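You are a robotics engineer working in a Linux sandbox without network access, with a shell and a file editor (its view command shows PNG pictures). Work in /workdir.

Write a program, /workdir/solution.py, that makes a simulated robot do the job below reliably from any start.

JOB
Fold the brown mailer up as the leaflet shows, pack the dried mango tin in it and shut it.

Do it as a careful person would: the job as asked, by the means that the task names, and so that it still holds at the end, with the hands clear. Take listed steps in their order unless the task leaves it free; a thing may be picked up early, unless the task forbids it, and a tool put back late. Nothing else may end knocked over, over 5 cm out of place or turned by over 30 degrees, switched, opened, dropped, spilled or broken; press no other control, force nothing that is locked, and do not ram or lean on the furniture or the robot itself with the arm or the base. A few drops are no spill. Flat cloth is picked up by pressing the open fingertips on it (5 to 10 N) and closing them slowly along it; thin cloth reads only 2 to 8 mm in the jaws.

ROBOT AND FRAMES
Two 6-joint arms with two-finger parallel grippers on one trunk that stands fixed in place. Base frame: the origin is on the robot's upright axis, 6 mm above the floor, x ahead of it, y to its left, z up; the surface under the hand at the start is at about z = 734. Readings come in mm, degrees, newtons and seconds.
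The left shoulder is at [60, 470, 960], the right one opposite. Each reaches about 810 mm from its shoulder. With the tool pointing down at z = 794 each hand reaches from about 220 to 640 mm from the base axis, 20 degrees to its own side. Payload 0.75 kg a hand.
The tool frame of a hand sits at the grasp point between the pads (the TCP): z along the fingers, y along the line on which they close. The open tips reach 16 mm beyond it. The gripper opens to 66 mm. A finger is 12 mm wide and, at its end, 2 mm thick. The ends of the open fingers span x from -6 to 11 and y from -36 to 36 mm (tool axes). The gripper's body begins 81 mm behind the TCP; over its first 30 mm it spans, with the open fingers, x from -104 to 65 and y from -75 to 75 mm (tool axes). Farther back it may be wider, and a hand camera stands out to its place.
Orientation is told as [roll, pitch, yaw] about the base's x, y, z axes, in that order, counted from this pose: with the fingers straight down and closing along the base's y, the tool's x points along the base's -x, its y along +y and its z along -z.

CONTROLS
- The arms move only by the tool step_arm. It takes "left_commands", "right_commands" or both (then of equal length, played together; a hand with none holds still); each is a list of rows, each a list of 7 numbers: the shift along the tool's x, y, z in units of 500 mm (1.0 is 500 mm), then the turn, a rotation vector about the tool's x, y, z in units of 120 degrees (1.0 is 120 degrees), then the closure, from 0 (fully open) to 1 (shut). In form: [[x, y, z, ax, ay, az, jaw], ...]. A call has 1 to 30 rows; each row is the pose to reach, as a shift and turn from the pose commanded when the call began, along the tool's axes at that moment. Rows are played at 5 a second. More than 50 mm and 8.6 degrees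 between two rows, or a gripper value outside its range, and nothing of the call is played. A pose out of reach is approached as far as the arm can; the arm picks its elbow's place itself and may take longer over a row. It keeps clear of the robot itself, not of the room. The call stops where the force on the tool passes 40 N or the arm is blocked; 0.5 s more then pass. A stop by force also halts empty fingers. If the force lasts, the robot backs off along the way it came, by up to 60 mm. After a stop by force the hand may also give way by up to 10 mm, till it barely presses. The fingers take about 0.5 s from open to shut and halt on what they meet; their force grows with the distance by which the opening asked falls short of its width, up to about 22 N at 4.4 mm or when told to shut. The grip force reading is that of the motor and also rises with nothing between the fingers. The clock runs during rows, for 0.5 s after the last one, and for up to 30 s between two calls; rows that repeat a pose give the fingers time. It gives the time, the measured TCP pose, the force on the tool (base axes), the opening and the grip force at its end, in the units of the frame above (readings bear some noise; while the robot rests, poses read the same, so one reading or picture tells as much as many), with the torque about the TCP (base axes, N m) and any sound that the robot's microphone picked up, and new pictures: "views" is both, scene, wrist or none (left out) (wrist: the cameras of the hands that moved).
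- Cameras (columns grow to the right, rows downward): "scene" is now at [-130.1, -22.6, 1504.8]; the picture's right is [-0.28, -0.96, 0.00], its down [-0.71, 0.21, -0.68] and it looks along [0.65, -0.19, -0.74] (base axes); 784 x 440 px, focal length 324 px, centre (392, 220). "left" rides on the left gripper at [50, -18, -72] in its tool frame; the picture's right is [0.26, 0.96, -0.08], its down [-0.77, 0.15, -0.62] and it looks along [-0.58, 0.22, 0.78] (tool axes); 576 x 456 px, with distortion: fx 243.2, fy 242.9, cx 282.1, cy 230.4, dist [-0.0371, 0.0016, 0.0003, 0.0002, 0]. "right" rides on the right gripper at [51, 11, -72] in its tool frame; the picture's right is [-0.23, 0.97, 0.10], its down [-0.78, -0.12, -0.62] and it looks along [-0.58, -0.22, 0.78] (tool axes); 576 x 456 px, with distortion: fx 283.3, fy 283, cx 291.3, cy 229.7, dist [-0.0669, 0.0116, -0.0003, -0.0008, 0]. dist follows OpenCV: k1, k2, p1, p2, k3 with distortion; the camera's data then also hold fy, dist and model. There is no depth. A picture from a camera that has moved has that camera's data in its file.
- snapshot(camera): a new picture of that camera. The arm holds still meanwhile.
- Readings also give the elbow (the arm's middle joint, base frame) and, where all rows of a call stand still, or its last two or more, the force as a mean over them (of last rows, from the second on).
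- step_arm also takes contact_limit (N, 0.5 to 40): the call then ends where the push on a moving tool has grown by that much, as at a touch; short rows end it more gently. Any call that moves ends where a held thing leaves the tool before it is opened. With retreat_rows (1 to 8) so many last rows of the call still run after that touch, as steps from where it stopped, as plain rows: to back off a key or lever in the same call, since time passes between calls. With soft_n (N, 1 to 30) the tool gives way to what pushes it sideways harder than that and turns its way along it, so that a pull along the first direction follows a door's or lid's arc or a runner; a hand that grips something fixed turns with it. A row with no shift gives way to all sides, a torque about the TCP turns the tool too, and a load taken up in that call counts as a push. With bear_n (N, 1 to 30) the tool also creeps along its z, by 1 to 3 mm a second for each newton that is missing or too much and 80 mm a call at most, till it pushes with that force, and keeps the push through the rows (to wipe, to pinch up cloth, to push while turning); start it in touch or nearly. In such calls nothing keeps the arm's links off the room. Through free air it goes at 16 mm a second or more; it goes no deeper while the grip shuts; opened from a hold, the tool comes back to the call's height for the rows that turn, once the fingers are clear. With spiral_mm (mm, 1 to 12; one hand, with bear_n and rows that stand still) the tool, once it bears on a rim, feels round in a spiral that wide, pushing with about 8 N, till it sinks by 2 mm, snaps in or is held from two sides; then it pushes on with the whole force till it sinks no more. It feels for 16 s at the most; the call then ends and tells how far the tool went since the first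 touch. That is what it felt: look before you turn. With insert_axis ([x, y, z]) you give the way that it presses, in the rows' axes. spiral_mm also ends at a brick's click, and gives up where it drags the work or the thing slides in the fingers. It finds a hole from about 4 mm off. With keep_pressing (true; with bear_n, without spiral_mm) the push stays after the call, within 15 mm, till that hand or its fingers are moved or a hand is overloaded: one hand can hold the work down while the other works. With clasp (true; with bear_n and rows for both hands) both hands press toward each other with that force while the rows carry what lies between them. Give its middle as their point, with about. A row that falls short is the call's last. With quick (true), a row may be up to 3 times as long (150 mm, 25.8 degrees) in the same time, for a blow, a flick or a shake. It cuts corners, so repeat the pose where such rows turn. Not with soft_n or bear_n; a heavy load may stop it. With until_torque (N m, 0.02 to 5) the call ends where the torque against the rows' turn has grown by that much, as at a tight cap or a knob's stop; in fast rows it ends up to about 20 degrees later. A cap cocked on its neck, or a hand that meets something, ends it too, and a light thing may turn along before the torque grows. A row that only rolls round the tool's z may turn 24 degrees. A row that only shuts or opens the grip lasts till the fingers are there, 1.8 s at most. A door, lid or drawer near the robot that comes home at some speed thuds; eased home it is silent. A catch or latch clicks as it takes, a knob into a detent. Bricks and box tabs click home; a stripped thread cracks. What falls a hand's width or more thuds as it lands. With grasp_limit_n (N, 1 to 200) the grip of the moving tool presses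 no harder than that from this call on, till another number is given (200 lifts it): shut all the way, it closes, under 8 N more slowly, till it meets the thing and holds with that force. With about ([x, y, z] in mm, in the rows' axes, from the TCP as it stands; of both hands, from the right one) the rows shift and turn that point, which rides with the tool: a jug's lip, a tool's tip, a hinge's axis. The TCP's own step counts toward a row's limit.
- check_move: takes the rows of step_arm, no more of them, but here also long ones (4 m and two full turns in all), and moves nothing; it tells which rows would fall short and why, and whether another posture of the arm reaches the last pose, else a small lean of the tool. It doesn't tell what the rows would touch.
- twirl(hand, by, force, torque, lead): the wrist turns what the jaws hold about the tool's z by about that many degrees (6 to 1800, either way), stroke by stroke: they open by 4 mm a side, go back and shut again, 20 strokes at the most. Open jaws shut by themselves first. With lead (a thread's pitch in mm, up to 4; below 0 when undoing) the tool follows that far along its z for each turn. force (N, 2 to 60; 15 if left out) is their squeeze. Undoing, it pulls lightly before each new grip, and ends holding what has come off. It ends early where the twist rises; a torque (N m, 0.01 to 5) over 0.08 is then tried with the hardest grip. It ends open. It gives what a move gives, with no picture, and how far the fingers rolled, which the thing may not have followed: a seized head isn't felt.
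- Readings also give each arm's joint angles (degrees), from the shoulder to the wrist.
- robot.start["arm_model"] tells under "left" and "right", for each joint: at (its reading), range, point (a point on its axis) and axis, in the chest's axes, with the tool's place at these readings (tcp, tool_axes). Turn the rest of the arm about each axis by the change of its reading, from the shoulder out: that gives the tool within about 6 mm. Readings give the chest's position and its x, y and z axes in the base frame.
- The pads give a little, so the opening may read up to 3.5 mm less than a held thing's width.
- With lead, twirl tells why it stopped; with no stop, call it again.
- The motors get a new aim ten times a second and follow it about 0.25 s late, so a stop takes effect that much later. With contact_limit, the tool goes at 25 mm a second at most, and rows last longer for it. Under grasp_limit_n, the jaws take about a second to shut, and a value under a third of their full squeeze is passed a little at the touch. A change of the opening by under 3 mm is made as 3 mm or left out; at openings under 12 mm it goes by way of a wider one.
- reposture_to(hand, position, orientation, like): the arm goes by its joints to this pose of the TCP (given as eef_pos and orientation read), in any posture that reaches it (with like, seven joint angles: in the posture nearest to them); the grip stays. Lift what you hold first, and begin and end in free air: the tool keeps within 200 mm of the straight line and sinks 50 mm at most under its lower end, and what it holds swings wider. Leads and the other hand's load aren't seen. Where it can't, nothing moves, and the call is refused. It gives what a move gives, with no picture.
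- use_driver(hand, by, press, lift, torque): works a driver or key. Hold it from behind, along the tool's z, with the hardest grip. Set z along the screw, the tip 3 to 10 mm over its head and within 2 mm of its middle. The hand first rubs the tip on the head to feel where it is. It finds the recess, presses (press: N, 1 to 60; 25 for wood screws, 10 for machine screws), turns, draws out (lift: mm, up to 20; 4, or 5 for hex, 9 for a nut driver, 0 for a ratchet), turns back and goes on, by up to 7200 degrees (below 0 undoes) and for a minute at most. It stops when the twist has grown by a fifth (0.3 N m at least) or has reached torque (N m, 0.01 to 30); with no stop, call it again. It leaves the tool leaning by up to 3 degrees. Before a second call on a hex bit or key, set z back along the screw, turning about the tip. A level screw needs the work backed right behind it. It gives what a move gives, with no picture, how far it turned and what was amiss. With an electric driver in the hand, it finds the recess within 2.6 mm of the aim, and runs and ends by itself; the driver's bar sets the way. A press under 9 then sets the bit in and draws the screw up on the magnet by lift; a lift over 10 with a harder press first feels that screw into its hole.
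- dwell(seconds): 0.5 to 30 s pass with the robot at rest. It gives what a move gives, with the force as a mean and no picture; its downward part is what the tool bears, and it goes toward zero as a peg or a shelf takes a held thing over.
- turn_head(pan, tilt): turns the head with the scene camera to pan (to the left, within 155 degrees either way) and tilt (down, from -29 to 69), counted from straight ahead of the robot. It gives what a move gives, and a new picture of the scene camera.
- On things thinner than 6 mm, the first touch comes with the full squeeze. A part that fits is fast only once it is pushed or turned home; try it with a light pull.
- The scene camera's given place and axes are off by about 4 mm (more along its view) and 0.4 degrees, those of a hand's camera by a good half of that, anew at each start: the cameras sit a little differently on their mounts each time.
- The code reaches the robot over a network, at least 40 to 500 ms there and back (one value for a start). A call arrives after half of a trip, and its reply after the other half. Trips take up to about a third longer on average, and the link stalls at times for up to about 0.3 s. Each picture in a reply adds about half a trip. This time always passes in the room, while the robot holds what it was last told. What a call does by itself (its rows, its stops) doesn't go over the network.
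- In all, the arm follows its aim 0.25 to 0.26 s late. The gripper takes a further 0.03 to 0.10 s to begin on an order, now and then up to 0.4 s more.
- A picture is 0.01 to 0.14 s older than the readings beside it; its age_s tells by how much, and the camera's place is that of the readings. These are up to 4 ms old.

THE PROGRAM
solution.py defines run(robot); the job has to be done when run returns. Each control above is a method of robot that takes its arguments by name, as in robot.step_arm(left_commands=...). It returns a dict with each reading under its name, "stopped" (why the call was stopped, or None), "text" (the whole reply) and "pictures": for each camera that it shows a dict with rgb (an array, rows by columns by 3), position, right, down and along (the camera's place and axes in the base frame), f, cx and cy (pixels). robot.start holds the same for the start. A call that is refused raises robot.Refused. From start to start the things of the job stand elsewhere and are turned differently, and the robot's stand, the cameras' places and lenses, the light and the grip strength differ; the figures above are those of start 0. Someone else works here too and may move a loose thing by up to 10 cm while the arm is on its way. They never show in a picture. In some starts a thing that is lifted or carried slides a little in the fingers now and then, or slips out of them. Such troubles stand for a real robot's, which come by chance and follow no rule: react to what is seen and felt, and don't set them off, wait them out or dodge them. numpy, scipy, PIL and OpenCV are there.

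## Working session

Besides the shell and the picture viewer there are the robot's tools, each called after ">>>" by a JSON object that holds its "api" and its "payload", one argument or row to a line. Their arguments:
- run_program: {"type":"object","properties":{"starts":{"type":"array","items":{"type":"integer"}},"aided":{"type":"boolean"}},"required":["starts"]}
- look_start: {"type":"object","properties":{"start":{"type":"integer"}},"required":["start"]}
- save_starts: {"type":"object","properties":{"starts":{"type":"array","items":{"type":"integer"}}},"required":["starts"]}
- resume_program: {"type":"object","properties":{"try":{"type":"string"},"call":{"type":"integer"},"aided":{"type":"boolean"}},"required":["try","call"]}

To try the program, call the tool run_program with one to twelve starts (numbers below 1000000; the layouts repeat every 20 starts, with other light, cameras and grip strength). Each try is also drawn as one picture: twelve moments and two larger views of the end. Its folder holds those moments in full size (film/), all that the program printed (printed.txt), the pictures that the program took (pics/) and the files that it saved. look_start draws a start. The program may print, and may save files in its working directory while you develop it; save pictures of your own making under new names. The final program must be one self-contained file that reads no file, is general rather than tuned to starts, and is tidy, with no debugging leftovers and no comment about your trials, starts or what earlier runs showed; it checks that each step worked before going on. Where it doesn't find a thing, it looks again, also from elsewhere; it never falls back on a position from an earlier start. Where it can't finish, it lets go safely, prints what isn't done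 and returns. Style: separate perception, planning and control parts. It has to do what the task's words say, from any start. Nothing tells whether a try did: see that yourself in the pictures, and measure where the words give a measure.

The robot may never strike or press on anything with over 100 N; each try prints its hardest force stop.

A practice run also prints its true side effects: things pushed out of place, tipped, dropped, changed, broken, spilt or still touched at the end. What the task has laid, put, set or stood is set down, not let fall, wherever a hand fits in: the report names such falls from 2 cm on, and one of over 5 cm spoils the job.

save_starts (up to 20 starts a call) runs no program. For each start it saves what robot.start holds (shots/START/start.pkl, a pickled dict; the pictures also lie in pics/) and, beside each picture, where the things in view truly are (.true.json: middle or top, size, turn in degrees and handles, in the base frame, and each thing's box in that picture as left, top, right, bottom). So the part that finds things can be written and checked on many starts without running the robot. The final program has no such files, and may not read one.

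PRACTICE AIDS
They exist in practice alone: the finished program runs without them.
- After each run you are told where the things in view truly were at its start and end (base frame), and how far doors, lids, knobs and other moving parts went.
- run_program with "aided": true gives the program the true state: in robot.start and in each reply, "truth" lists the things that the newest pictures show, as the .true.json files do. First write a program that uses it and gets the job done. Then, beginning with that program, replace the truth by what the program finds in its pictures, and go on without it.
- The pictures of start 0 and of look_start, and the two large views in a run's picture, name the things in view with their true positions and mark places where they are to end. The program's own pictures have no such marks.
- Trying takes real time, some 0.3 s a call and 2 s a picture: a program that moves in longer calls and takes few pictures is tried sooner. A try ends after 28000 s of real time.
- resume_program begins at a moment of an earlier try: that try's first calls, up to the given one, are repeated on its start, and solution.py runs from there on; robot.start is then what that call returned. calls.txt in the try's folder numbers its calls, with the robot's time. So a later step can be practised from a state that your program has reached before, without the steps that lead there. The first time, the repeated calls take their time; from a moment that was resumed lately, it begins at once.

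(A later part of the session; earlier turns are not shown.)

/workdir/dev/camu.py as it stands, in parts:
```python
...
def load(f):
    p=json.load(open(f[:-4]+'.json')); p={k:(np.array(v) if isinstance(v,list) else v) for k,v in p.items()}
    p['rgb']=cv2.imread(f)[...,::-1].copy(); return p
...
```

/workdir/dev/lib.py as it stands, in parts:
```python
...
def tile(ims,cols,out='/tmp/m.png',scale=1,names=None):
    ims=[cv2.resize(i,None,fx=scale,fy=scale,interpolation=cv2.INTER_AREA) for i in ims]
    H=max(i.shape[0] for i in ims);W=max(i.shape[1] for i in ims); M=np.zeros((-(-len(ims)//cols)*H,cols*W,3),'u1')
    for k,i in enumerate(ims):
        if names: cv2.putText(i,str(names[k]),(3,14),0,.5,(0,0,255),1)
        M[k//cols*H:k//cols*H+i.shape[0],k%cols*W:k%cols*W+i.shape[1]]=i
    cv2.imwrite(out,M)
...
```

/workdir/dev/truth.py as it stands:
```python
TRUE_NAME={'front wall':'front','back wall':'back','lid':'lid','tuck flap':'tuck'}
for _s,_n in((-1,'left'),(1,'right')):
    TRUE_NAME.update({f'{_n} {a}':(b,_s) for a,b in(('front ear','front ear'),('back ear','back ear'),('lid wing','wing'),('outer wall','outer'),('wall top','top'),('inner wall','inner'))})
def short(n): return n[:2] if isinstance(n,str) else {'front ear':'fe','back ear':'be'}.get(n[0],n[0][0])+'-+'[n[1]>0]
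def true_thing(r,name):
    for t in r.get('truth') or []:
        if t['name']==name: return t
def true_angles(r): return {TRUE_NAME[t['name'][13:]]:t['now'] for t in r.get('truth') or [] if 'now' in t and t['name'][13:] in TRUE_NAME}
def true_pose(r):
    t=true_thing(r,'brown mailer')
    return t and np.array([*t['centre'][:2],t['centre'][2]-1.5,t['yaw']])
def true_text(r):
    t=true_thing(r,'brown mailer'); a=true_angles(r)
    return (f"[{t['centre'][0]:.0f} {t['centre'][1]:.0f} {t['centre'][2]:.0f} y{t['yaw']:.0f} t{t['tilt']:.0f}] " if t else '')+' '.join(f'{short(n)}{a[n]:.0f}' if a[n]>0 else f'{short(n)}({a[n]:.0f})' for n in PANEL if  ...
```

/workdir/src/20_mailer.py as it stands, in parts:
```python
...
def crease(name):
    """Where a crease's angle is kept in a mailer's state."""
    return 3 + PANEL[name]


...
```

```bash
cd /workdir && ls runs/128_start1014/pics | grep scene.png | cut -c1-3 | tr '\n' ' '; echo; grep "^STEP" runs/129_start1014/printed.txt | awk '{printf "%s %s%s%s; ",$2,$4,$6,$7}'; python3 - <<'E'
exec(open('/workdir/dev/lib.py').read())
fs=[f for f in sorted(glob.glob('/workdir/runs/128_start1014/pics/*_scene.png')) if 140<int(os.path.basename(f)[:3])<275]
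tile([cv2.resize(cv2.imread(f)[110:290,280:510],None,fx=1,fy=1) for f in fs],6,names=[os.path.basename(f)[:3] for f in fs])
E
```

```text
000 002 004 005 008 022 025 033 035 043 047 050 059 063 072 079 085 088 094 097 106 109 118 121 130 133 142 145 155 157 160 164 168 171 174 178 185 187 191 194 203 205 208 212 219 221 225 228 232 239 242 246 253 256 260 267 269 274 276 282 287 288 290 299 301 304 307 315 317 323 326 329 332 339 341 346 348 351 355 364 366 371 373 376 381 390 399 408 417 420 424 429 431 432 434 435 436 438 439 440 442 443 
#5 puttinaside; #18 layblankstraight; #26 getlidoff; #46 creasetuck; #55 raisefrontand; #75 turntrayto; #82 foldrightfront; #93 foldrightback; #104 foldleftfront; #115 foldleftback; #126 getleftside; #138 rollleftside; #154 pressleftside; #160 getrightside; #172 rollrightside; #188 pressrightside; #194 foldleftwing; #208 foldrightwing; #222 packtin; #222 maketopack; #244 findtin; #247 shutlid; END ; 
```

View /tmp/m.png

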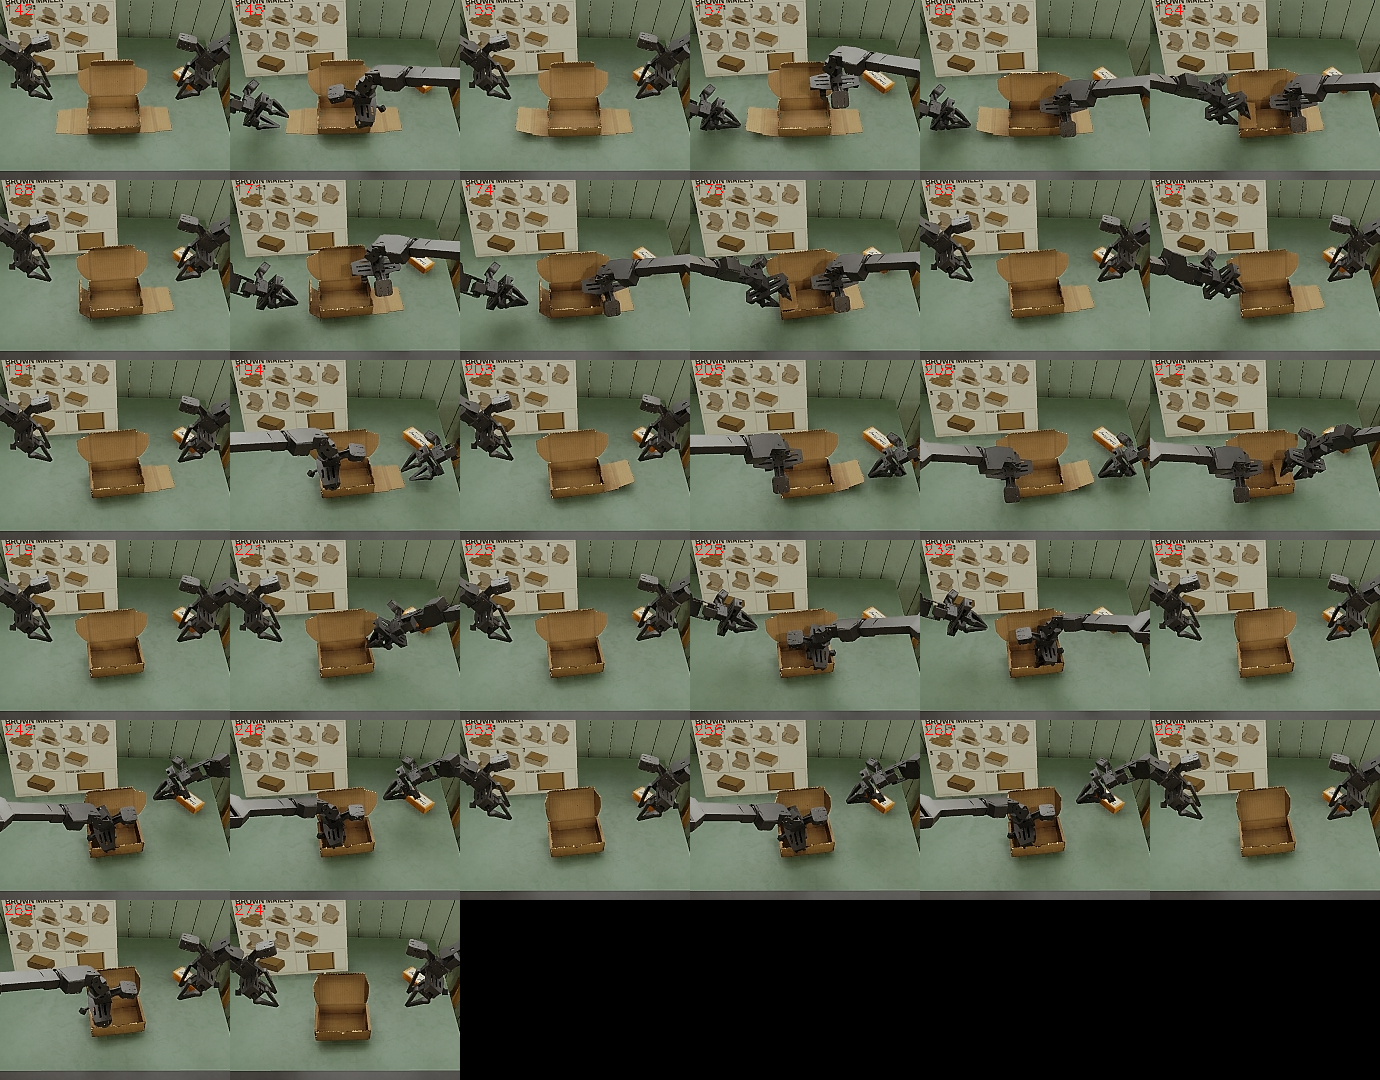

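```bash
cd /workdir && python3 - <<'E'
exec(open('/workdir/dev/lib.py').read())
fs=[f for f in sorted(glob.glob('/workdir/runs/128_start1014/pics/*_scene.png')) if 275<int(os.path.basename(f)[:3])<425]
tile([cv2.resize(cv2.imread(f)[110:290,280:510],None,fx=1,fy=1) for f in fs[:30]],6,names=[os.path.basename(f)[:3] for f in fs])
E
```

```text
(no output)
```

View /tmp/m.png

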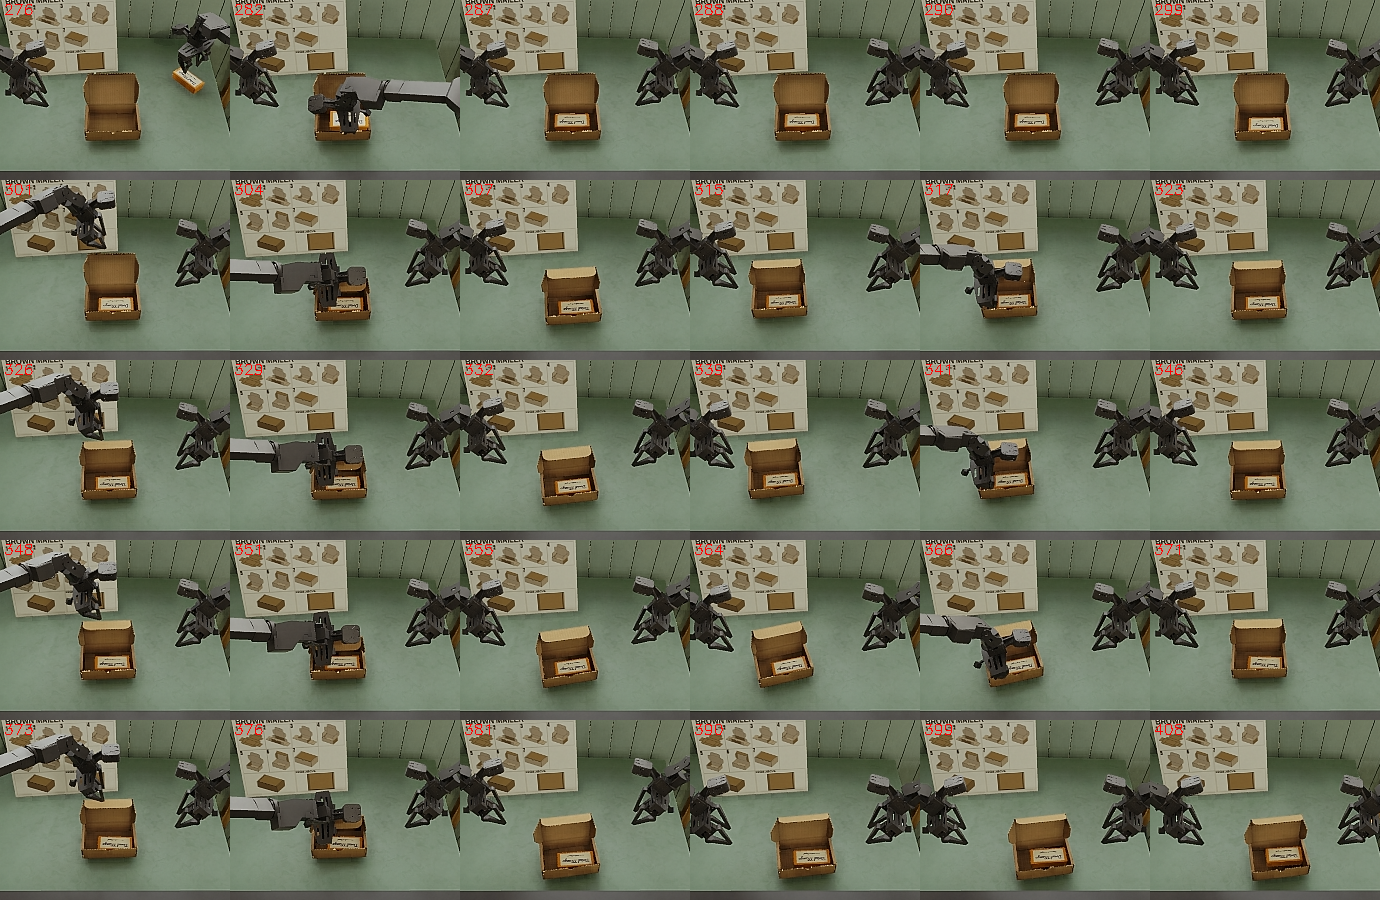

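```bash
cd /workdir && cat > dev/wings.py <<'E'
# wings.py glob : true/measured wing angle after each fold and at later inspections
exec(open('/workdir/dev/lib.py').read())
for d in sorted(sum([glob.glob('/workdir/runs/'+g) for g in sys.argv[1:]],[])):
    if not os.path.exists(d+'/log.pkl'): continue
    L=pickle.load(open(d+'/log.pkl','rb')); S=[(int(l.split()[1][1:]),' '.join(l.split()[3:])) for l in open(d+'/printed.txt') if l.startswith('STEP #')]
    o=[]
    for side,nm in((-1,'left'),(1,'right')):
        I=[i for i,(n,s) in enumerate(S) if s==f'fold the {nm} wing']
        if not I: continue
        ns=sorted({n for n,s in S[I[0]+1:] if n>S[I[0]][0]}); t=[true_angles(L[n]).get(('wing',side)) for n in ns]
        m=[L[n]['state'][0]['x'][crease(('wing',side))] for n in ns]
        t=[round(x) for x in t if x is not None and x>20]
        o.append(f"{'x%d '%len(I) if len(I)>1 else ''}T{'/'.join(map(str,dict.fromkeys(t)))} m{min(x for x in m if x>20):.0f}-{max(m):.0f}")
    print(d[-4:].lstrip('art'),*o,end=' | ')
E
python3 dev/wings.py '11[6-9]_*' '12*'
```

```text
130 T89 m89-90 T89 m89-91 | 131 T85/84 m87-87 T84 m86-87 | 132 T84 m86-86 T86 m88-88 | 133 T84 m85-86 T86 m88-89 | 134 T88 m86-89 T89 m91-91 | 135 T86 m84-88 T89 m91-92 | 136 T83 m83-84 T85 m86-87 | 137 | 138 T86 m86-87 T86 m88-89 | 139 T86 m87-88 T88/87 m89-90 | 137 | 140 T86 m86-86 T86 m87-87 | 141 T88 m90-91 T88 m90-91 | 142 | 143 T87 m87-87 T85 m87-87 | 144 T82 m86-87 T87 m90-91 | 145 T84/83 m86-87 T83 m87-87 | 146 T89 m87-88 T89 m89-90 | 147 T84 m86-86 T88 m90-90 | 148 T88 m90-91 T87 m84-87 | 149 T89 m90-91 T86 m86-87 | 157 T79 m79-81 T78 m81-83 | 142 | 142 | 142 | 142 | 137 T82 m84-85 T84 m85-87 | 150 T88 m89-89 T89 m91-91 | 151 T85/84 m88-88 T87 m90-91 | 152 T88 m88-89 T86 m88-89 | 153 T79 m79-80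 T85 m86-86 | 154 T84 m85-86 T89 m89-90 | 155 T84 m85-86 T86 m86-86 | 156 T85 m86-87 T84 m86-87 | 158 T84 m84-85 T84 m86-87 | 159 T83 m86-87 T86 m88-88 | 160 T85 m85-87 T87 m89-91 | 161 T89 m90-91 T87 m88-88 | 151 | 153 | 154 | 159 | 162 T89 m90-91 T88 m91-92 | 163 T85 m86-87 T83 m85-86 | 164 T83 m84-87 T88 m89-90 | 165 T86 m87-87 T84 m86-86 | 166 T83 m84-85 T81 m84-84 | 167 T85 m87-88 T89 m92-93 | 168 T88/87 m89-90 T87 m88-88 | 169 T91 m92-93 T90/89 m90-91 | 170 T78 m80-83 T80 m84-84 | 171 T84 m85-86 T84 m86-87 | 172 T90/89 m90-91 T89 m90-91 | 173 T87 m87-87 T85 m87-87 | 1001 T89 m89-90 T88 m90-91 | 1001 | 1014 T87/86 m86-88 T84 m85-85 | 1019 | 
```

```bash
cd /workdir && wc -l src/*.py && cat src/10_base.py src/20_mailer.py src/40_belief.py
```

```text
    73 src/10_base.py
   157 src/20_mailer.py
    92 src/30_arm.py
   338 src/40_belief.py
   255 src/45_find.py
    74 src/47_eyes.py
   303 src/50_plan.py
   337 src/55_choose.py
   186 src/60_control.py
   577 src/70_job.py
    14 src/80_run.py
  2406 total
"""Fold the mailer, pack the tin and shut the lid.  Units: mm, degrees, newtons.

Parts: models (mailer, arms), perception, planning, control, and the job itself.
The job is a loop: see which step is the first one still undone, try it, and look at what came of it.
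"""
import re
from collections import Counter, namedtuple
from contextlib import suppress
from copy import copy
from functools import lru_cache, partial
from itertools import product

import cv2
import numpy as np
from scipy.spatial.transform import Rotation

X, Y, Z = np.eye(3)
RAD = np.pi / 180
norm = np.linalg.norm


def sin(angle):
    return np.sin(np.radians(angle))


def cos(angle):
    return np.cos(np.radians(angle))


def atan2(y, x):
    return np.degrees(np.arctan2(y, x))


def acos(value):
    return np.degrees(np.arccos(np.clip(value, -1, 1)))


def wrap(angle, period=360):
    return (angle + period / 2) % period - period / 2


def unit(vector):
    return vector / np.maximum(norm(vector, axis=-1, keepdims=True), 1e-9)


def dot(a, b):
    return (a * b).sum(-1)


def turn(vector):
    """Rotation matrices of rotation vectors."""
    vector = np.asarray(vector, float)
    return Rotation.from_rotvec(vector.reshape(-1, 3) * RAD).as_matrix().reshape(vector.shape + (3,))


def about(axis, angle):
    return turn(np.multiply.outer(angle, axis))


def turn_between(first, second):
    return Rotation.from_matrix(second @ first.T).as_rotvec() / RAD


def apply(matrix, vector):
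    return (matrix @ np.asarray(vector, float)[..., None])[..., 0]


def grid(*axes):
    return np.stack(np.meshgrid(*axes, indexing='ij'), -1).reshape(-1, len(axes)).astype(float)


class Setback(Exception):
    """A step did not go as planned; it may be tried again."""


# ======================================================================================
# Model of the mailer.  Its frame: origin on the table under the middle of the floor,
# u along the front wall, v toward the lid.  Side -1 is at negative u, side +1 opposite.
# ======================================================================================
CARD = 3.0
Panel = namedtuple('Panel', 'parent pivot out outline')


def rectangle(u0, u1, v0, v1):
    return [(u0, v0), (u1, v0), (u1, v1), (u0, v1)]


def mirrored(outline, su=1, sv=1):
    return [(su * u, sv * v) for u, v in outline[::su * sv]]


def cut_pattern():
    """The panels of the flat blank, each with its crease and its outline, parents first."""
    notch = [(0.1, -100), (5.5, -101.5), (9.5, -105.5), (11, -111.3), (87.4, -111.3), (87.4, -56.5)]
    tuck = [(75, 219), (74.6, 246), (72.6, 253.7), (68.7, 259.3), (63, 263.2), (54.5, 266.3)]
    ear = [(87.4, 59.6), (135.5, 59.6), (139.5, 64), (139.5, 93), (113, 106.5), (87.4, 108.5)]
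    wing = [(79.5, 113), (89, 116), (99, 123.5), (107, 132.5), (114.5, 143.5), (123, 159), (123, 197),
            (79.5, 213)]
    inner = [(202, 18.7), (205, 21.2), (205, 39), (202, 41.4), (202, 51.3), (150.7, 54.2)]
    rows = [('floor', None, 0, Y, rectangle(-90.7, 90.7, -56.5, 56.5)),
            ('front', 'floor', 56.5, -Y, notch + mirrored(notch, -1)),
            ('back', 'floor', 56.5, Y, rectangle(-87.4, 87.4, 56.5, 109.5)),
            ('lid', 'back', 109.5, Y, rectangle(-79.5, 79.5, 109.5, 219)),
            ('tuck', 'lid', 219, Y, tuck + mirrored(tuck, -1))]
    for s in (-1, 1):
        rows += [(('front ear', s), 'front', 87.4, s * X, mirrored(ear, s, -1)),
                 (('back ear', s), 'back', 87.4, s * X, mirrored(ear, s)),
                 (('wing', s), 'lid', 79.5, s * X, mirrored(wing, s)),
                 (('outer', s), 'floor', 90.7, s * X, mirrored(rectangle(90.7, 143.8, -57.8, 57.8), s)),
                 (('top', s), ('outer', s), 143.8, s * X, mirrored(rectangle(143.8, 150.7, -53.9, 53.9), s)),
                 (('inner', s), ('top', s), 150.7, s * X, mirrored(mirrored(inner, 1, -1) + inner, s))]
    index = {row[0]: k for k, row in enumerate(rows)}
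    return index, [Panel(index.get(parent), out * reach + Z * CARD / 2, out, np.array(outline, float))
                   for _, parent, reach, out, outline in rows]


PANEL, PANELS = cut_pattern()
N_MAILER = 3 + len(PANELS)
SLOTS = [np.array(mirrored(rectangle(81.2, 85.8, 18.2, 42), su, sv)[::-1]) for su in (-1, 1) for sv in (-1, 1)]
SHEET_ORIGIN, SHEET_SCALE, NO_PANEL = np.array([-220, -130]), 4, 255


def draw_sheet():
    """A picture of the flat blank in which each cell holds the number of its panel."""
    sheet = np.full((420 * SHEET_SCALE, 440 * SHEET_SCALE), NO_PANEL, np.uint8)
    for k, outline in [(k, panel.outline) for k, panel in enumerate(PANELS)] + [(NO_PANEL, slot) for slot in SLOTS]:
        cv2.fillPoly(sheet, [np.int32(np.round((outline - SHEET_ORIGIN) * SHEET_SCALE))], k)
    return sheet


SHEET = draw_sheet()


def panel_at(points):
    """Which panel lies at these places of the flat blank."""
    cell = np.clip((points[..., :2] - SHEET_ORIGIN) * SHEET_SCALE + .5, 0, np.array(SHEET.shape[::-1]) - 1)
    return SHEET[cell[..., 1].astype(int), cell[..., 0].astype(int)]


def sample_edges(spacing=5):
    """Points along all outlines: their panel, their place on the blank and their outward normal."""
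    rows = []
    for k, outline in [(k, panel.outline) for k, panel in enumerate(PANELS)] + [(0, slot) for slot in SLOTS]:
        for a, b in zip(outline, np.roll(outline, -1, 0)):
            count, (du, dv) = int(norm(b - a) / spacing), unit(b - a)
            rows += [(k, *(a + (b - a) * (i + .5) / count), CARD / 2, dv, -du, 0) for i in range(count)]
    rows = np.array(rows)
    return rows[:, 0].astype(int), rows[:, 1:4], rows[:, 4:]


def sample_faces(spacing=12):
    """Points all over the blank: their panel and their place."""
    points = grid(np.arange(-198, 199, spacing), np.arange(-106, 265, spacing), [CARD / 2])
    points = points[panel_at(points) != NO_PANEL]
    return panel_at(points).astype(int), points


def lineage():
    """[i, k] tells whether the crease of panel k moves panel i."""
    moved = np.eye(len(PANELS), dtype=bool)
    for k, panel in enumerate(PANELS[1:], 1):
        moved[k] |= moved[panel.parent]
    return moved


EDGE_PANEL, EDGE_POINT, EDGE_NORMAL = sample_edges()
FACE_PANEL, FACE_POINT = sample_faces()
MOVED_BY = lineage()
PIVOTS = np.array([panel.pivot for panel in PANELS])
AXES = np.cross([panel.out for panel in PANELS], Z)


def crease(name):
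    """Where a crease's angle is kept in a mailer's state."""
    return 3 + PANEL[name]


class Mailer:
    """The mailer in one state: x, y, table height, yaw, then the angles of all creases."""

    def __init__(self, state):
        self.state = state = np.array(state[:N_MAILER], float)
        self.origin, self.yaw, self.place = state[:3], state[3], state[[0, 1, 3]]
        bends = turn(AXES * state[3:, None])
        self.R, self.t = np.empty_like(bends), np.empty_like(PIVOTS)
        self.R[0], self.t[0] = about(Z, self.yaw), self.origin
        for k, panel in enumerate(PANELS[1:], 1):
            self.R[k] = self.R[panel.parent] @ bends[k]
            self.t[k] = self.t[panel.parent] + (self.R[panel.parent] - self.R[k]) @ panel.pivot
        self.axes = self.R[0]

    def __getitem__(self, name):
        return self.state[crease(name)]

    def bent(self, angles):
        state = self.state.copy()
        for name, angle in angles.items():
            state[crease(name)] = angle
        return Mailer(state)

    def placed(self, x, y, yaw):
        return Mailer(np.r_[x, y, self.state[2], yaw, self.state[4:]])

    def unplaced(self):
        return Mailer(np.r_[0, 0, 0, 0, self.state[4:]])

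    def locate(self, panels, points):
        """Where places of the flat blank are now."""
        return apply(self.R[panels], points) + self.t[panels]

    def world(self, points):
        return np.asarray(points, float) @ self.axes.T + self.origin

    def local(self, points):
        return (points - self.origin) @ self.axes

    def surface(self):
        return np.vstack([self.locate(FACE_PANEL, FACE_POINT), self.locate(EDGE_PANEL, EDGE_POINT)[::2]])

    def cast(self, eye, rays):
        """The distance and the panel of the first card that each ray meets."""
        starts = np.einsum('kji,kj->ki', self.R, eye - self.t)[:, None]
        ways = rays @ self.R
        depth = (CARD / 2 - starts[..., 2]) / np.where(abs(ways[..., 2]) < 1e-6, 1e-6, ways[..., 2])
        hit = panel_at(starts + depth[..., None] * ways) == np.arange(len(PANELS))[:, None]
        depth = np.where(hit & (depth > 0), depth, np.inf)
        return depth.min(0), depth.argmin(0)


FLAT = Mailer(np.zeros(N_MAILER))


# ======================================================================================
# Perception: one Gaussian belief over the mailer and the errors of arms and cameras
# ======================================================================================
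FIELD_NODES = grid([220, 400, 580], [-100, 80, 260, 440], [740, 920, 1100])
N_TOOL = 15 + 3 * len(FIELD_NODES) + 6


def error_basis(hand, q):
    """How the true fingertip pose differs from the read one: a known part, and a matrix for the unknowns."""
    chain = Chain(hand, q)
    by_joint = np.hstack([chain.levers * RAD, chain.axes]).T
    shift = np.eye(6)[:, :3]
    by_stand = np.hstack([np.cross(np.eye(3), chain.tip - SHOULDER[hand]) * RAD, np.eye(3)]).T
    by_length = shift @ np.stack([chain.upper[:, 2], chain.fore[:, 2], chain.R[:, 2]], 1)
    field = unit(np.exp(-(norm(chain.tip * [1, SIDE[hand], 1] - FIELD_NODES, axis=1) / 200) ** 2))
    basis = np.hstack([by_joint * [.4, .15, .15, 1.6, 1.6, 2.5], by_stand * .15, by_length * 2, shift * 3,
                       np.kron(shift, field) * 2.8, np.diag([.9, .9, .9, .3, .3, .3])])
    wrist_load = -np.cross(chain.axes[4], chain.R @ [-.059, 0, .76])[2]
    return -.45 * wrist_load * by_joint[:, 4], basis


class Belief:
    """A mean x and covariance P over the mailer and the robot's errors; beside them, the site and the tin."""

    def __init__(self):
        sizes = [('mailer', N_MAILER), ('scene', 6)] + [(hand, N_TOOL) for hand in HANDS]
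        sizes += [((hand, 'mount'), 6) for hand in HANDS]
        ends = np.cumsum([size for _, size in sizes])
        self.part = {name: np.arange(end - size, end) for (name, size), end in zip(sizes, ends)}
        self.x, self.P = np.zeros(ends[-1]), np.eye(ends[-1])
        self.last_tip = {hand: np.zeros(3) for hand in HANDS}
        self.site = self.tin = self.tin_at_tray = self.tin_aloft = None

    @property
    def mailer(self):
        return Mailer(self.x)

    def tin_frame(self):
        """The middle of the tin's bottom and its axes, on the table, at the tray or in a hand; None if unknown."""
        if self.tin is not None:
            return Pose(np.r_[self.tin[:2], self.x[2]], about(Z, self.tin[2]))
        if self.tin_at_tray is not None:
            middle, axes = tin_frames(self.tin_at_tray)
            return in_world(Pose(middle - axes[:, 2] * TIN[2] / 2, axes), self.mailer)
        return self.tin_aloft

    def twin(self):
        other = copy(self)
        other.x, other.P = self.x.copy(), self.P.copy()
        return other

    def reset(self, index, value, spread):
        self.x[index] = value
        self.P[index, :] = self.P[:, index] = 0
        self.P[index, index] = np.square(spread)

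    def expect(self, angles, spread):
        """These creases have been worked on and should now stand about so."""
        self.reset([crease(name) for name in angles], list(angles.values()), spread)

    def loosen(self, shift, yaw, bend=0):
        """The mailer may have slid by about this much, and creases that are bent may have given."""
        spreads = np.r_[shift, shift, 0, yaw, bend * np.clip(abs(self.x[4:N_MAILER]) / 10, .1, 1)]
        self.P[:N_MAILER, :N_MAILER] += np.diag(spreads ** 2)

    def arm_error(self, hand, q):
        known, basis = error_basis(hand, q)
        return known + basis @ self.x[self.part[hand]]

    def true_pose(self, hand, q):
        chain, error = Chain(hand, q), self.arm_error(hand, q)
        return chain.tip + error[:3], turn(error[3:]) @ chain.R

    def arrive(self, hand, q):
        """The part of an arm's error that holds only nearby fades as the hand travels."""
        tip, local = Chain(hand, q).tip, self.part[hand][-6:]
        kept = .9 * np.exp(-.5 * (norm(tip - self.last_tip[hand]) / 60) ** 2)
        self.last_tip[hand] = tip
        self.x[local] *= kept
        self.P[local, :] *= kept
        self.P[:, local] *= kept
        self.P[local, local] += 1 - kept ** 2

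    def camera_error(self, name, position, q):
        """The shift and turn of a camera as a known part plus a matrix times x, and the point of turning."""
        matrix = np.zeros((6, len(self.x)))
        if name == 'scene':
            matrix[:, self.part[name]] = np.diag([5, 5, 5, .45, .45, .45])
            return np.zeros(6), matrix, position
        chain = Chain(name, q)
        known, matrix[:, self.part[name]] = error_basis(name, q)
        lever = np.cross(chain.R.T, chain.tip - position).T * RAD
        matrix[:, self.part[name, 'mount']] = np.block([[chain.R * 2.6, lever * .25], [0 * chain.R, chain.R * .25]])
        return known, matrix, chain.tip

    def absorb(self, H, information, pull):
        """Take in a measurement of H @ x, given by its information matrix and the pull of its residuals."""
        PH = self.P @ H.T
        gain = PH @ np.linalg.inv(np.eye(len(H)) + information @ H @ PH)
        self.x += gain @ pull
        self.P -= gain @ information @ PH.T
        self.P = (self.P + self.P.T) / 2

    def touch(self, hand, q, height):
        """The fingertips are known to be this high over the table."""
        self.arrive(hand, q)
        H = np.zeros((1, len(self.x)))
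        H[0, 2], H[0, self.part[hand]] = -1, error_basis(hand, q)[1][2]
        miss = height - (self.true_pose(hand, q)[0][2] - self.x[2])
        self.absorb(H, np.eye(1), np.array([miss]))


def sample(image, pixels):
    pixels = np.clip(pixels, -9, 9999).astype(np.float32).reshape((-1,) + pixels.shape[-2:])
    return cv2.remap(image, pixels[..., 0], pixels[..., 1], cv2.INTER_LINEAR, borderMode=cv2.BORDER_REPLICATE)


def slopes(image, blur):
    image = cv2.GaussianBlur(image, (0, 0), blur)
    return np.dstack([cv2.Sobel(image, -1, 1, 0), cv2.Sobel(image, -1, 0, 1)]) / 8


def steepness(slope, normals):
    """0 to 1: how strongly and how squarely a gradient runs along the normals."""
    across = np.maximum(dot(slope, normals), 0)
    return np.tanh(across) * (across ** 2 / (dot(slope, slope) + 1e-6)) ** 2


class View:
    """One picture, its camera as the belief corrects it, and what of the robot may be in the way."""

    def __init__(self, name, reply, belief):
        self.name, self.data = name, reply['pictures'][name]
        self.rgb = self.data['rgb'].astype(np.float32)
        self.size = np.array(self.rgb.shape[1::-1])
        self.white = np.percentile(self.rgb[::4, ::4, :2].mean(2), 97)
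        self.logs, self.fields = np.log(self.rgb + .15 * self.white), {}
        red, green, blue = cv2.split(self.logs)
        self.cues = {'redness': red - green, 'warmth': red - blue, 'lightness': (red + green) / 2}
        joints = {hand: read_joints(reply, hand) for hand in HANDS}
        self.known, self.matrix, self.pivot = belief.camera_error(name, np.array(self.data['position']),
                                                                  joints.get(name))
        self.correct(self.known + self.matrix @ belief.x)
        self.solids = [(np.zeros(3), np.eye(3), DECK)]
        if tin := belief.tin_frame():
            self.solids.append((tin.p, tin.R, TIN_BOX + [[-6], [6]]))
        for hand, q in joints.items():
            boxes, chain = hand_boxes(hand, reply[hand + '_width']), Chain(hand, q)
            boxes = boxes[:8] + [[-2], [2]] if hand == name else boxes + [[-4], [4]]
            self.solids.append((*belief.true_pose(hand, q), boxes))
            if hand != name:
                self.solids.append((chain.elbow, chain.fore, np.array([[[-35, -45, -30], [35, 45, 300]]])))

    def correct(self, error):
        R = turn(error[3:])
        self.eye = self.pivot + R @ (self.data['position'] - self.pivot) + error[:3]
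        self.axes = R @ np.stack([self.data[key] for key in ('right', 'down', 'along')], 1)

    def project(self, points):
        data, local = self.data, (points - self.eye) @ self.axes
        depth = np.maximum(local[..., 2], .5 * norm(local[..., :2], axis=-1) + 1e-6)
        x, y = local[..., 0] / depth, local[..., 1] / depth
        k1, k2, p1, p2, k3 = data.get('dist', np.zeros(5))
        r = x * x + y * y
        swell = 1 + r * (k1 + r * (k2 + r * k3)) + 2 * (p1 * y + p2 * x)
        return np.stack([(x * swell + p2 * r) * data['f'] + data['cx'],
                         (y * swell + p1 * r) * data.get('fy', data['f']) + data['cy']], -1)

    def inside(self, pixels):
        return ((pixels > 3) & (pixels < self.size - 4)).all(-1)

    def sees(self, points):
        seen = self.inside(self.project(points))
        for p, R, boxes in self.solids:
            seen[seen] = ~box_hides((self.eye - p) @ R, (points[seen] - p) @ R, boxes)
        return seen

    def slope(self, cue, pixels, blur):
        """The gradient of a cue, scaled to the height of the step that would give it."""
        if (cue, blur) not in self.fields:
            self.fields[cue, blur] = slopes(self.cues[cue], blur) * 2.5 * np.hypot(blur, 1)
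        return sample(self.fields[cue, blur], pixels).reshape(pixels.shape) * self.inside(pixels)[..., None]

    def card_edge(self, pixels, normals, rim, blur):
        """0 to 1: a fall in redness across the mailer's rim, a change in lightness across its other edges."""
        fall, change = self.slope('redness', pixels, blur) / -.10, self.slope('lightness', pixels, blur) / .15
        return steepness(np.where(rim[..., None], fall, change * np.sign(dot(change, normals))[..., None]), normals)

    def orange_edge(self, points, along, blur):
        """0 to 1: how clearly the tin's orange ends at these points, lying to the left of the directions along."""
        pixels = self.project(points)
        normals = unit(self.project(points + along) - pixels)[..., ::-1] * [1, -1]
        return steepness(self.slope('warmth', pixels, blur) / .3, normals)


class Edges:
    """The edges of the mailer that one view should show."""

    def __init__(self, view, mailer, chosen=slice(None)):
        panels = EDGE_PANEL[chosen]
        points, faces = mailer.locate(panels, EDGE_POINT[chosen]), mailer.R[panels][:, :, 2]
        outward = apply(mailer.R[panels], EDGE_NORMAL[chosen])
        along, rays = np.cross(faces, outward), unit(points - view.eye)
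        aside = unit(np.cross(along, rays))
        aside *= np.sign(dot(aside, outward))[:, None]
        points = points + faces * np.sign(dot(faces, aside))[:, None] * CARD / 2
        seen = view.sees(points) & (abs(dot(along, rays)) < .95)
        panels, points, along, aside, faces = (part[seen] for part in (panels, points, along, aside, faces))
        distance = norm(points - view.eye, axis=1)
        pixel = distance[:, None] / view.data['f']
        near, behind = mailer.cast(view.eye, unit(points + aside * .5 - view.eye))
        far, _ = mailer.cast(view.eye, unit(points + aside * (1.5 + 2 * pixel) - view.eye))
        rim = np.isinf(near) & np.isinf(far)
        step = np.isfinite(near) & (near > distance - 5) & (abs(dot(mailer.R[behind][:, :, 2], faces)) < .9)
        keep = rim | step
        self.panels, self.points, self.rim = panels[keep], points[keep], rim[keep]
        self.pixels = view.project(self.points)
        flow = view.project(self.points[:, None] + np.eye(3)) - self.pixels[:, None]
        self.normals = unit(np.einsum('ni,nij->nj', along[keep], flow))[:, ::-1] * [1, -1]
        self.normals *= np.sign(dot(self.normals, np.einsum('ni,nij->nj', aside[keep], flow)))[:, None]
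        self.gain = apply(flow, self.normals)

    def jacobian(self, view, mailer):
        """How far each edge moves across itself, in pixels, with the mailer's state and the camera's error."""
        every = np.arange(len(PANELS))
        axes, pivots = apply(mailer.R, AXES), mailer.locate(every, PIVOTS)
        axes[0] = Z
        bends = dot(np.cross(axes, self.points[:, None] - pivots), self.gain[:, None]) * MOVED_BY[self.panels]
        return (np.hstack([self.gain, bends * RAD]),
                -np.hstack([self.gain, np.cross(self.points - view.pivot, self.gain) * RAD]))

    def search(self, view, reach):
        """For each edge, where across it the picture's three best edges within reach lie, and their strength."""
        steps = np.arange(-reach.max() - 1, reach.max() + 1.1, .5 if reach.max() < 9 else 1)
        pixels = self.pixels[:, None] + steps[:, None] * self.normals[:, None]
        strength = view.card_edge(pixels, self.normals[:, None], self.rim[:, None], 1.)
        a, b, c = strength[:, :-2], strength[:, 1:-1], strength[:, 2:]
        places = steps[1:-1] + (steps[1] - steps[0]) * np.clip(.5 * (a - c) / np.minimum(a - 2 * b + c, -1e-9), -1, 1)
        peaks = b * ((b >= a) & (b > c) & (b > .3) & (abs(places) <= reach[:, None]))
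        best = np.argsort(-peaks, 1)[:, :3]
        return np.take_along_axis(places, best, 1), np.take_along_axis(peaks, best, 1)


class Fit:
    """Brings the mailer's state and the cameras' errors into line with the pictures of one moment."""

    def __init__(self, belief, views, angles):
        self.belief, self.views = belief.twin(), views
        self.H = np.vstack([np.eye(len(belief.x))[:N_MAILER]] + [view.matrix for view in views])
        self.suppose(angles, 6)
        self.y = self.prior.copy()
        self.information, self.quality = np.zeros_like(self.spread), 0.

    def suppose(self, angles, spread):
        belief = self.belief
        belief.expect(angles, spread)
        self.prior = self.H @ belief.x + np.concatenate([np.zeros(N_MAILER)] + [view.known for view in self.views])
        self.spread = self.H @ belief.P @ self.H.T

    def arrange(self):
        for view, error in zip(self.views, self.y[N_MAILER:].reshape(-1, 6)):
            view.correct(error)
        return Mailer(self.y)

    def slide(self, shifts, yaws, blur):
        """Move the mailer to the best of a grid of places."""
        mailer, moves = self.arrange(), grid(shifts, shifts, [0])
        scores = np.zeros((len(yaws), len(moves)))
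        for view, (k, yaw) in product(self.views, enumerate(yaws)):
            edges = Edges(view, mailer.placed(*mailer.origin[:2], mailer.yaw + yaw), slice(None, None, 2))
            rim = edges.rim
            if rim.any():
                pixels = view.project(edges.points[rim] + moves[:, None])
                width = max(1., round(blur * np.median(norm(edges.gain[rim], axis=1))))
                scores[k] += (view.card_edge(pixels, edges.normals[rim], rim[rim], width) - .15).sum(1)
        k, i = np.unravel_index(scores.argmax(), scores.shape)
        self.y[:4] += np.r_[moves[i], yaws[k]]

    def score(self, mailer):
        """Edges that the pictures show count for this state of the mailer, and those they lack against it."""
        total = 0.
        for view in self.views:
            edges = Edges(view, mailer)
            if len(edges.points):
                strength = edges.search(view, 1 + norm(edges.gain, axis=1))[1][:, 0]
                total += (strength - np.where(edges.rim, .45, .3)).sum()
        return total

    def scan(self, name, most):
        """Move a crease to another angle, up to most, if the pictures clearly prefer that.
        The two creases at the top of a side wall go together."""
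        names = [('top', name[1]), ('inner', name[1])] if name[0] in ('top', 'inner') else [name]
        mailer, angles = self.arrange(), np.arange(-40 if PANELS[PANEL[name]].parent else 0, most, 2.)
        scores = [self.score(mailer.bent(dict.fromkeys(names, angle))) for angle in angles]
        best = angles[np.argmax(scores)]
        better = max(scores) > self.score(mailer) + 8
        if better:
            self.y[[crease(name) for name in names]] = best
            self.suppose(dict.fromkeys(names, best), 3)
            self.refine((.5, .2, 0, 0))
        return better

    def refine(self, scales=(1, .6, .35, .2, .1, 0, 0)):
        """Robust least squares on the edges, searching ever nearer to where they are expected."""
        stiffness = np.linalg.inv(self.spread)
        for scale in scales:
            mailer, parts = self.arrange(), []
            for k, view in enumerate(self.views):
                edges = Edges(view, mailer)
                if len(edges.points):
                    J = np.zeros((len(edges.points), len(self.y)))
                    J[:, :N_MAILER], J[:, N_MAILER + 6 * k:N_MAILER + 6 * k + 6] = edges.jacobian(view, mailer)
                    noise = np.hypot(.4, np.where(edges.rim, .4, 1.) * norm(edges.gain, axis=1))
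                    slack = scale * np.minimum(np.sqrt(dot(J @ self.spread, J)), 16)
                    parts.append((J, noise, slack, edges.rim, *edges.search(view, 2.5 * (slack + noise) + 1)))
            if not parts:
                return
            J, noise, slack, rim, places, strength = (np.concatenate(part) for part in zip(*parts))
            step, rows = np.zeros(len(self.y)), np.arange(len(J))
            for narrowing in (1.5, 1, .7, .5, .4):
                width = 1.5 * noise + narrowing * slack
                fitness = strength / (1 + ((places - (J @ step)[:, None]) / width[:, None]) ** 2) ** 2
                pick = fitness.argmax(1)
                weight = fitness[rows, pick] * np.where(rim, .25, .1) / (noise ** 2 + (.1 * slack) ** 2)
                self.information = (J.T * weight) @ J
                step = np.linalg.solve(self.information + stiffness,
                                       (J.T * weight) @ places[rows, pick] - stiffness @ (self.y - self.prior))
            self.y += step
        found = fitness[rows, pick] > .12
        self.quality = found[rim].sum() / (rim.sum() + 5)
        self.arrange()

    def commit(self, belief):
        pull = (self.information + np.linalg.inv(self.spread)) @ (self.y - self.prior)
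        belief.x, belief.P = self.belief.x, self.belief.P
        belief.absorb(self.H, self.information, pull)
```

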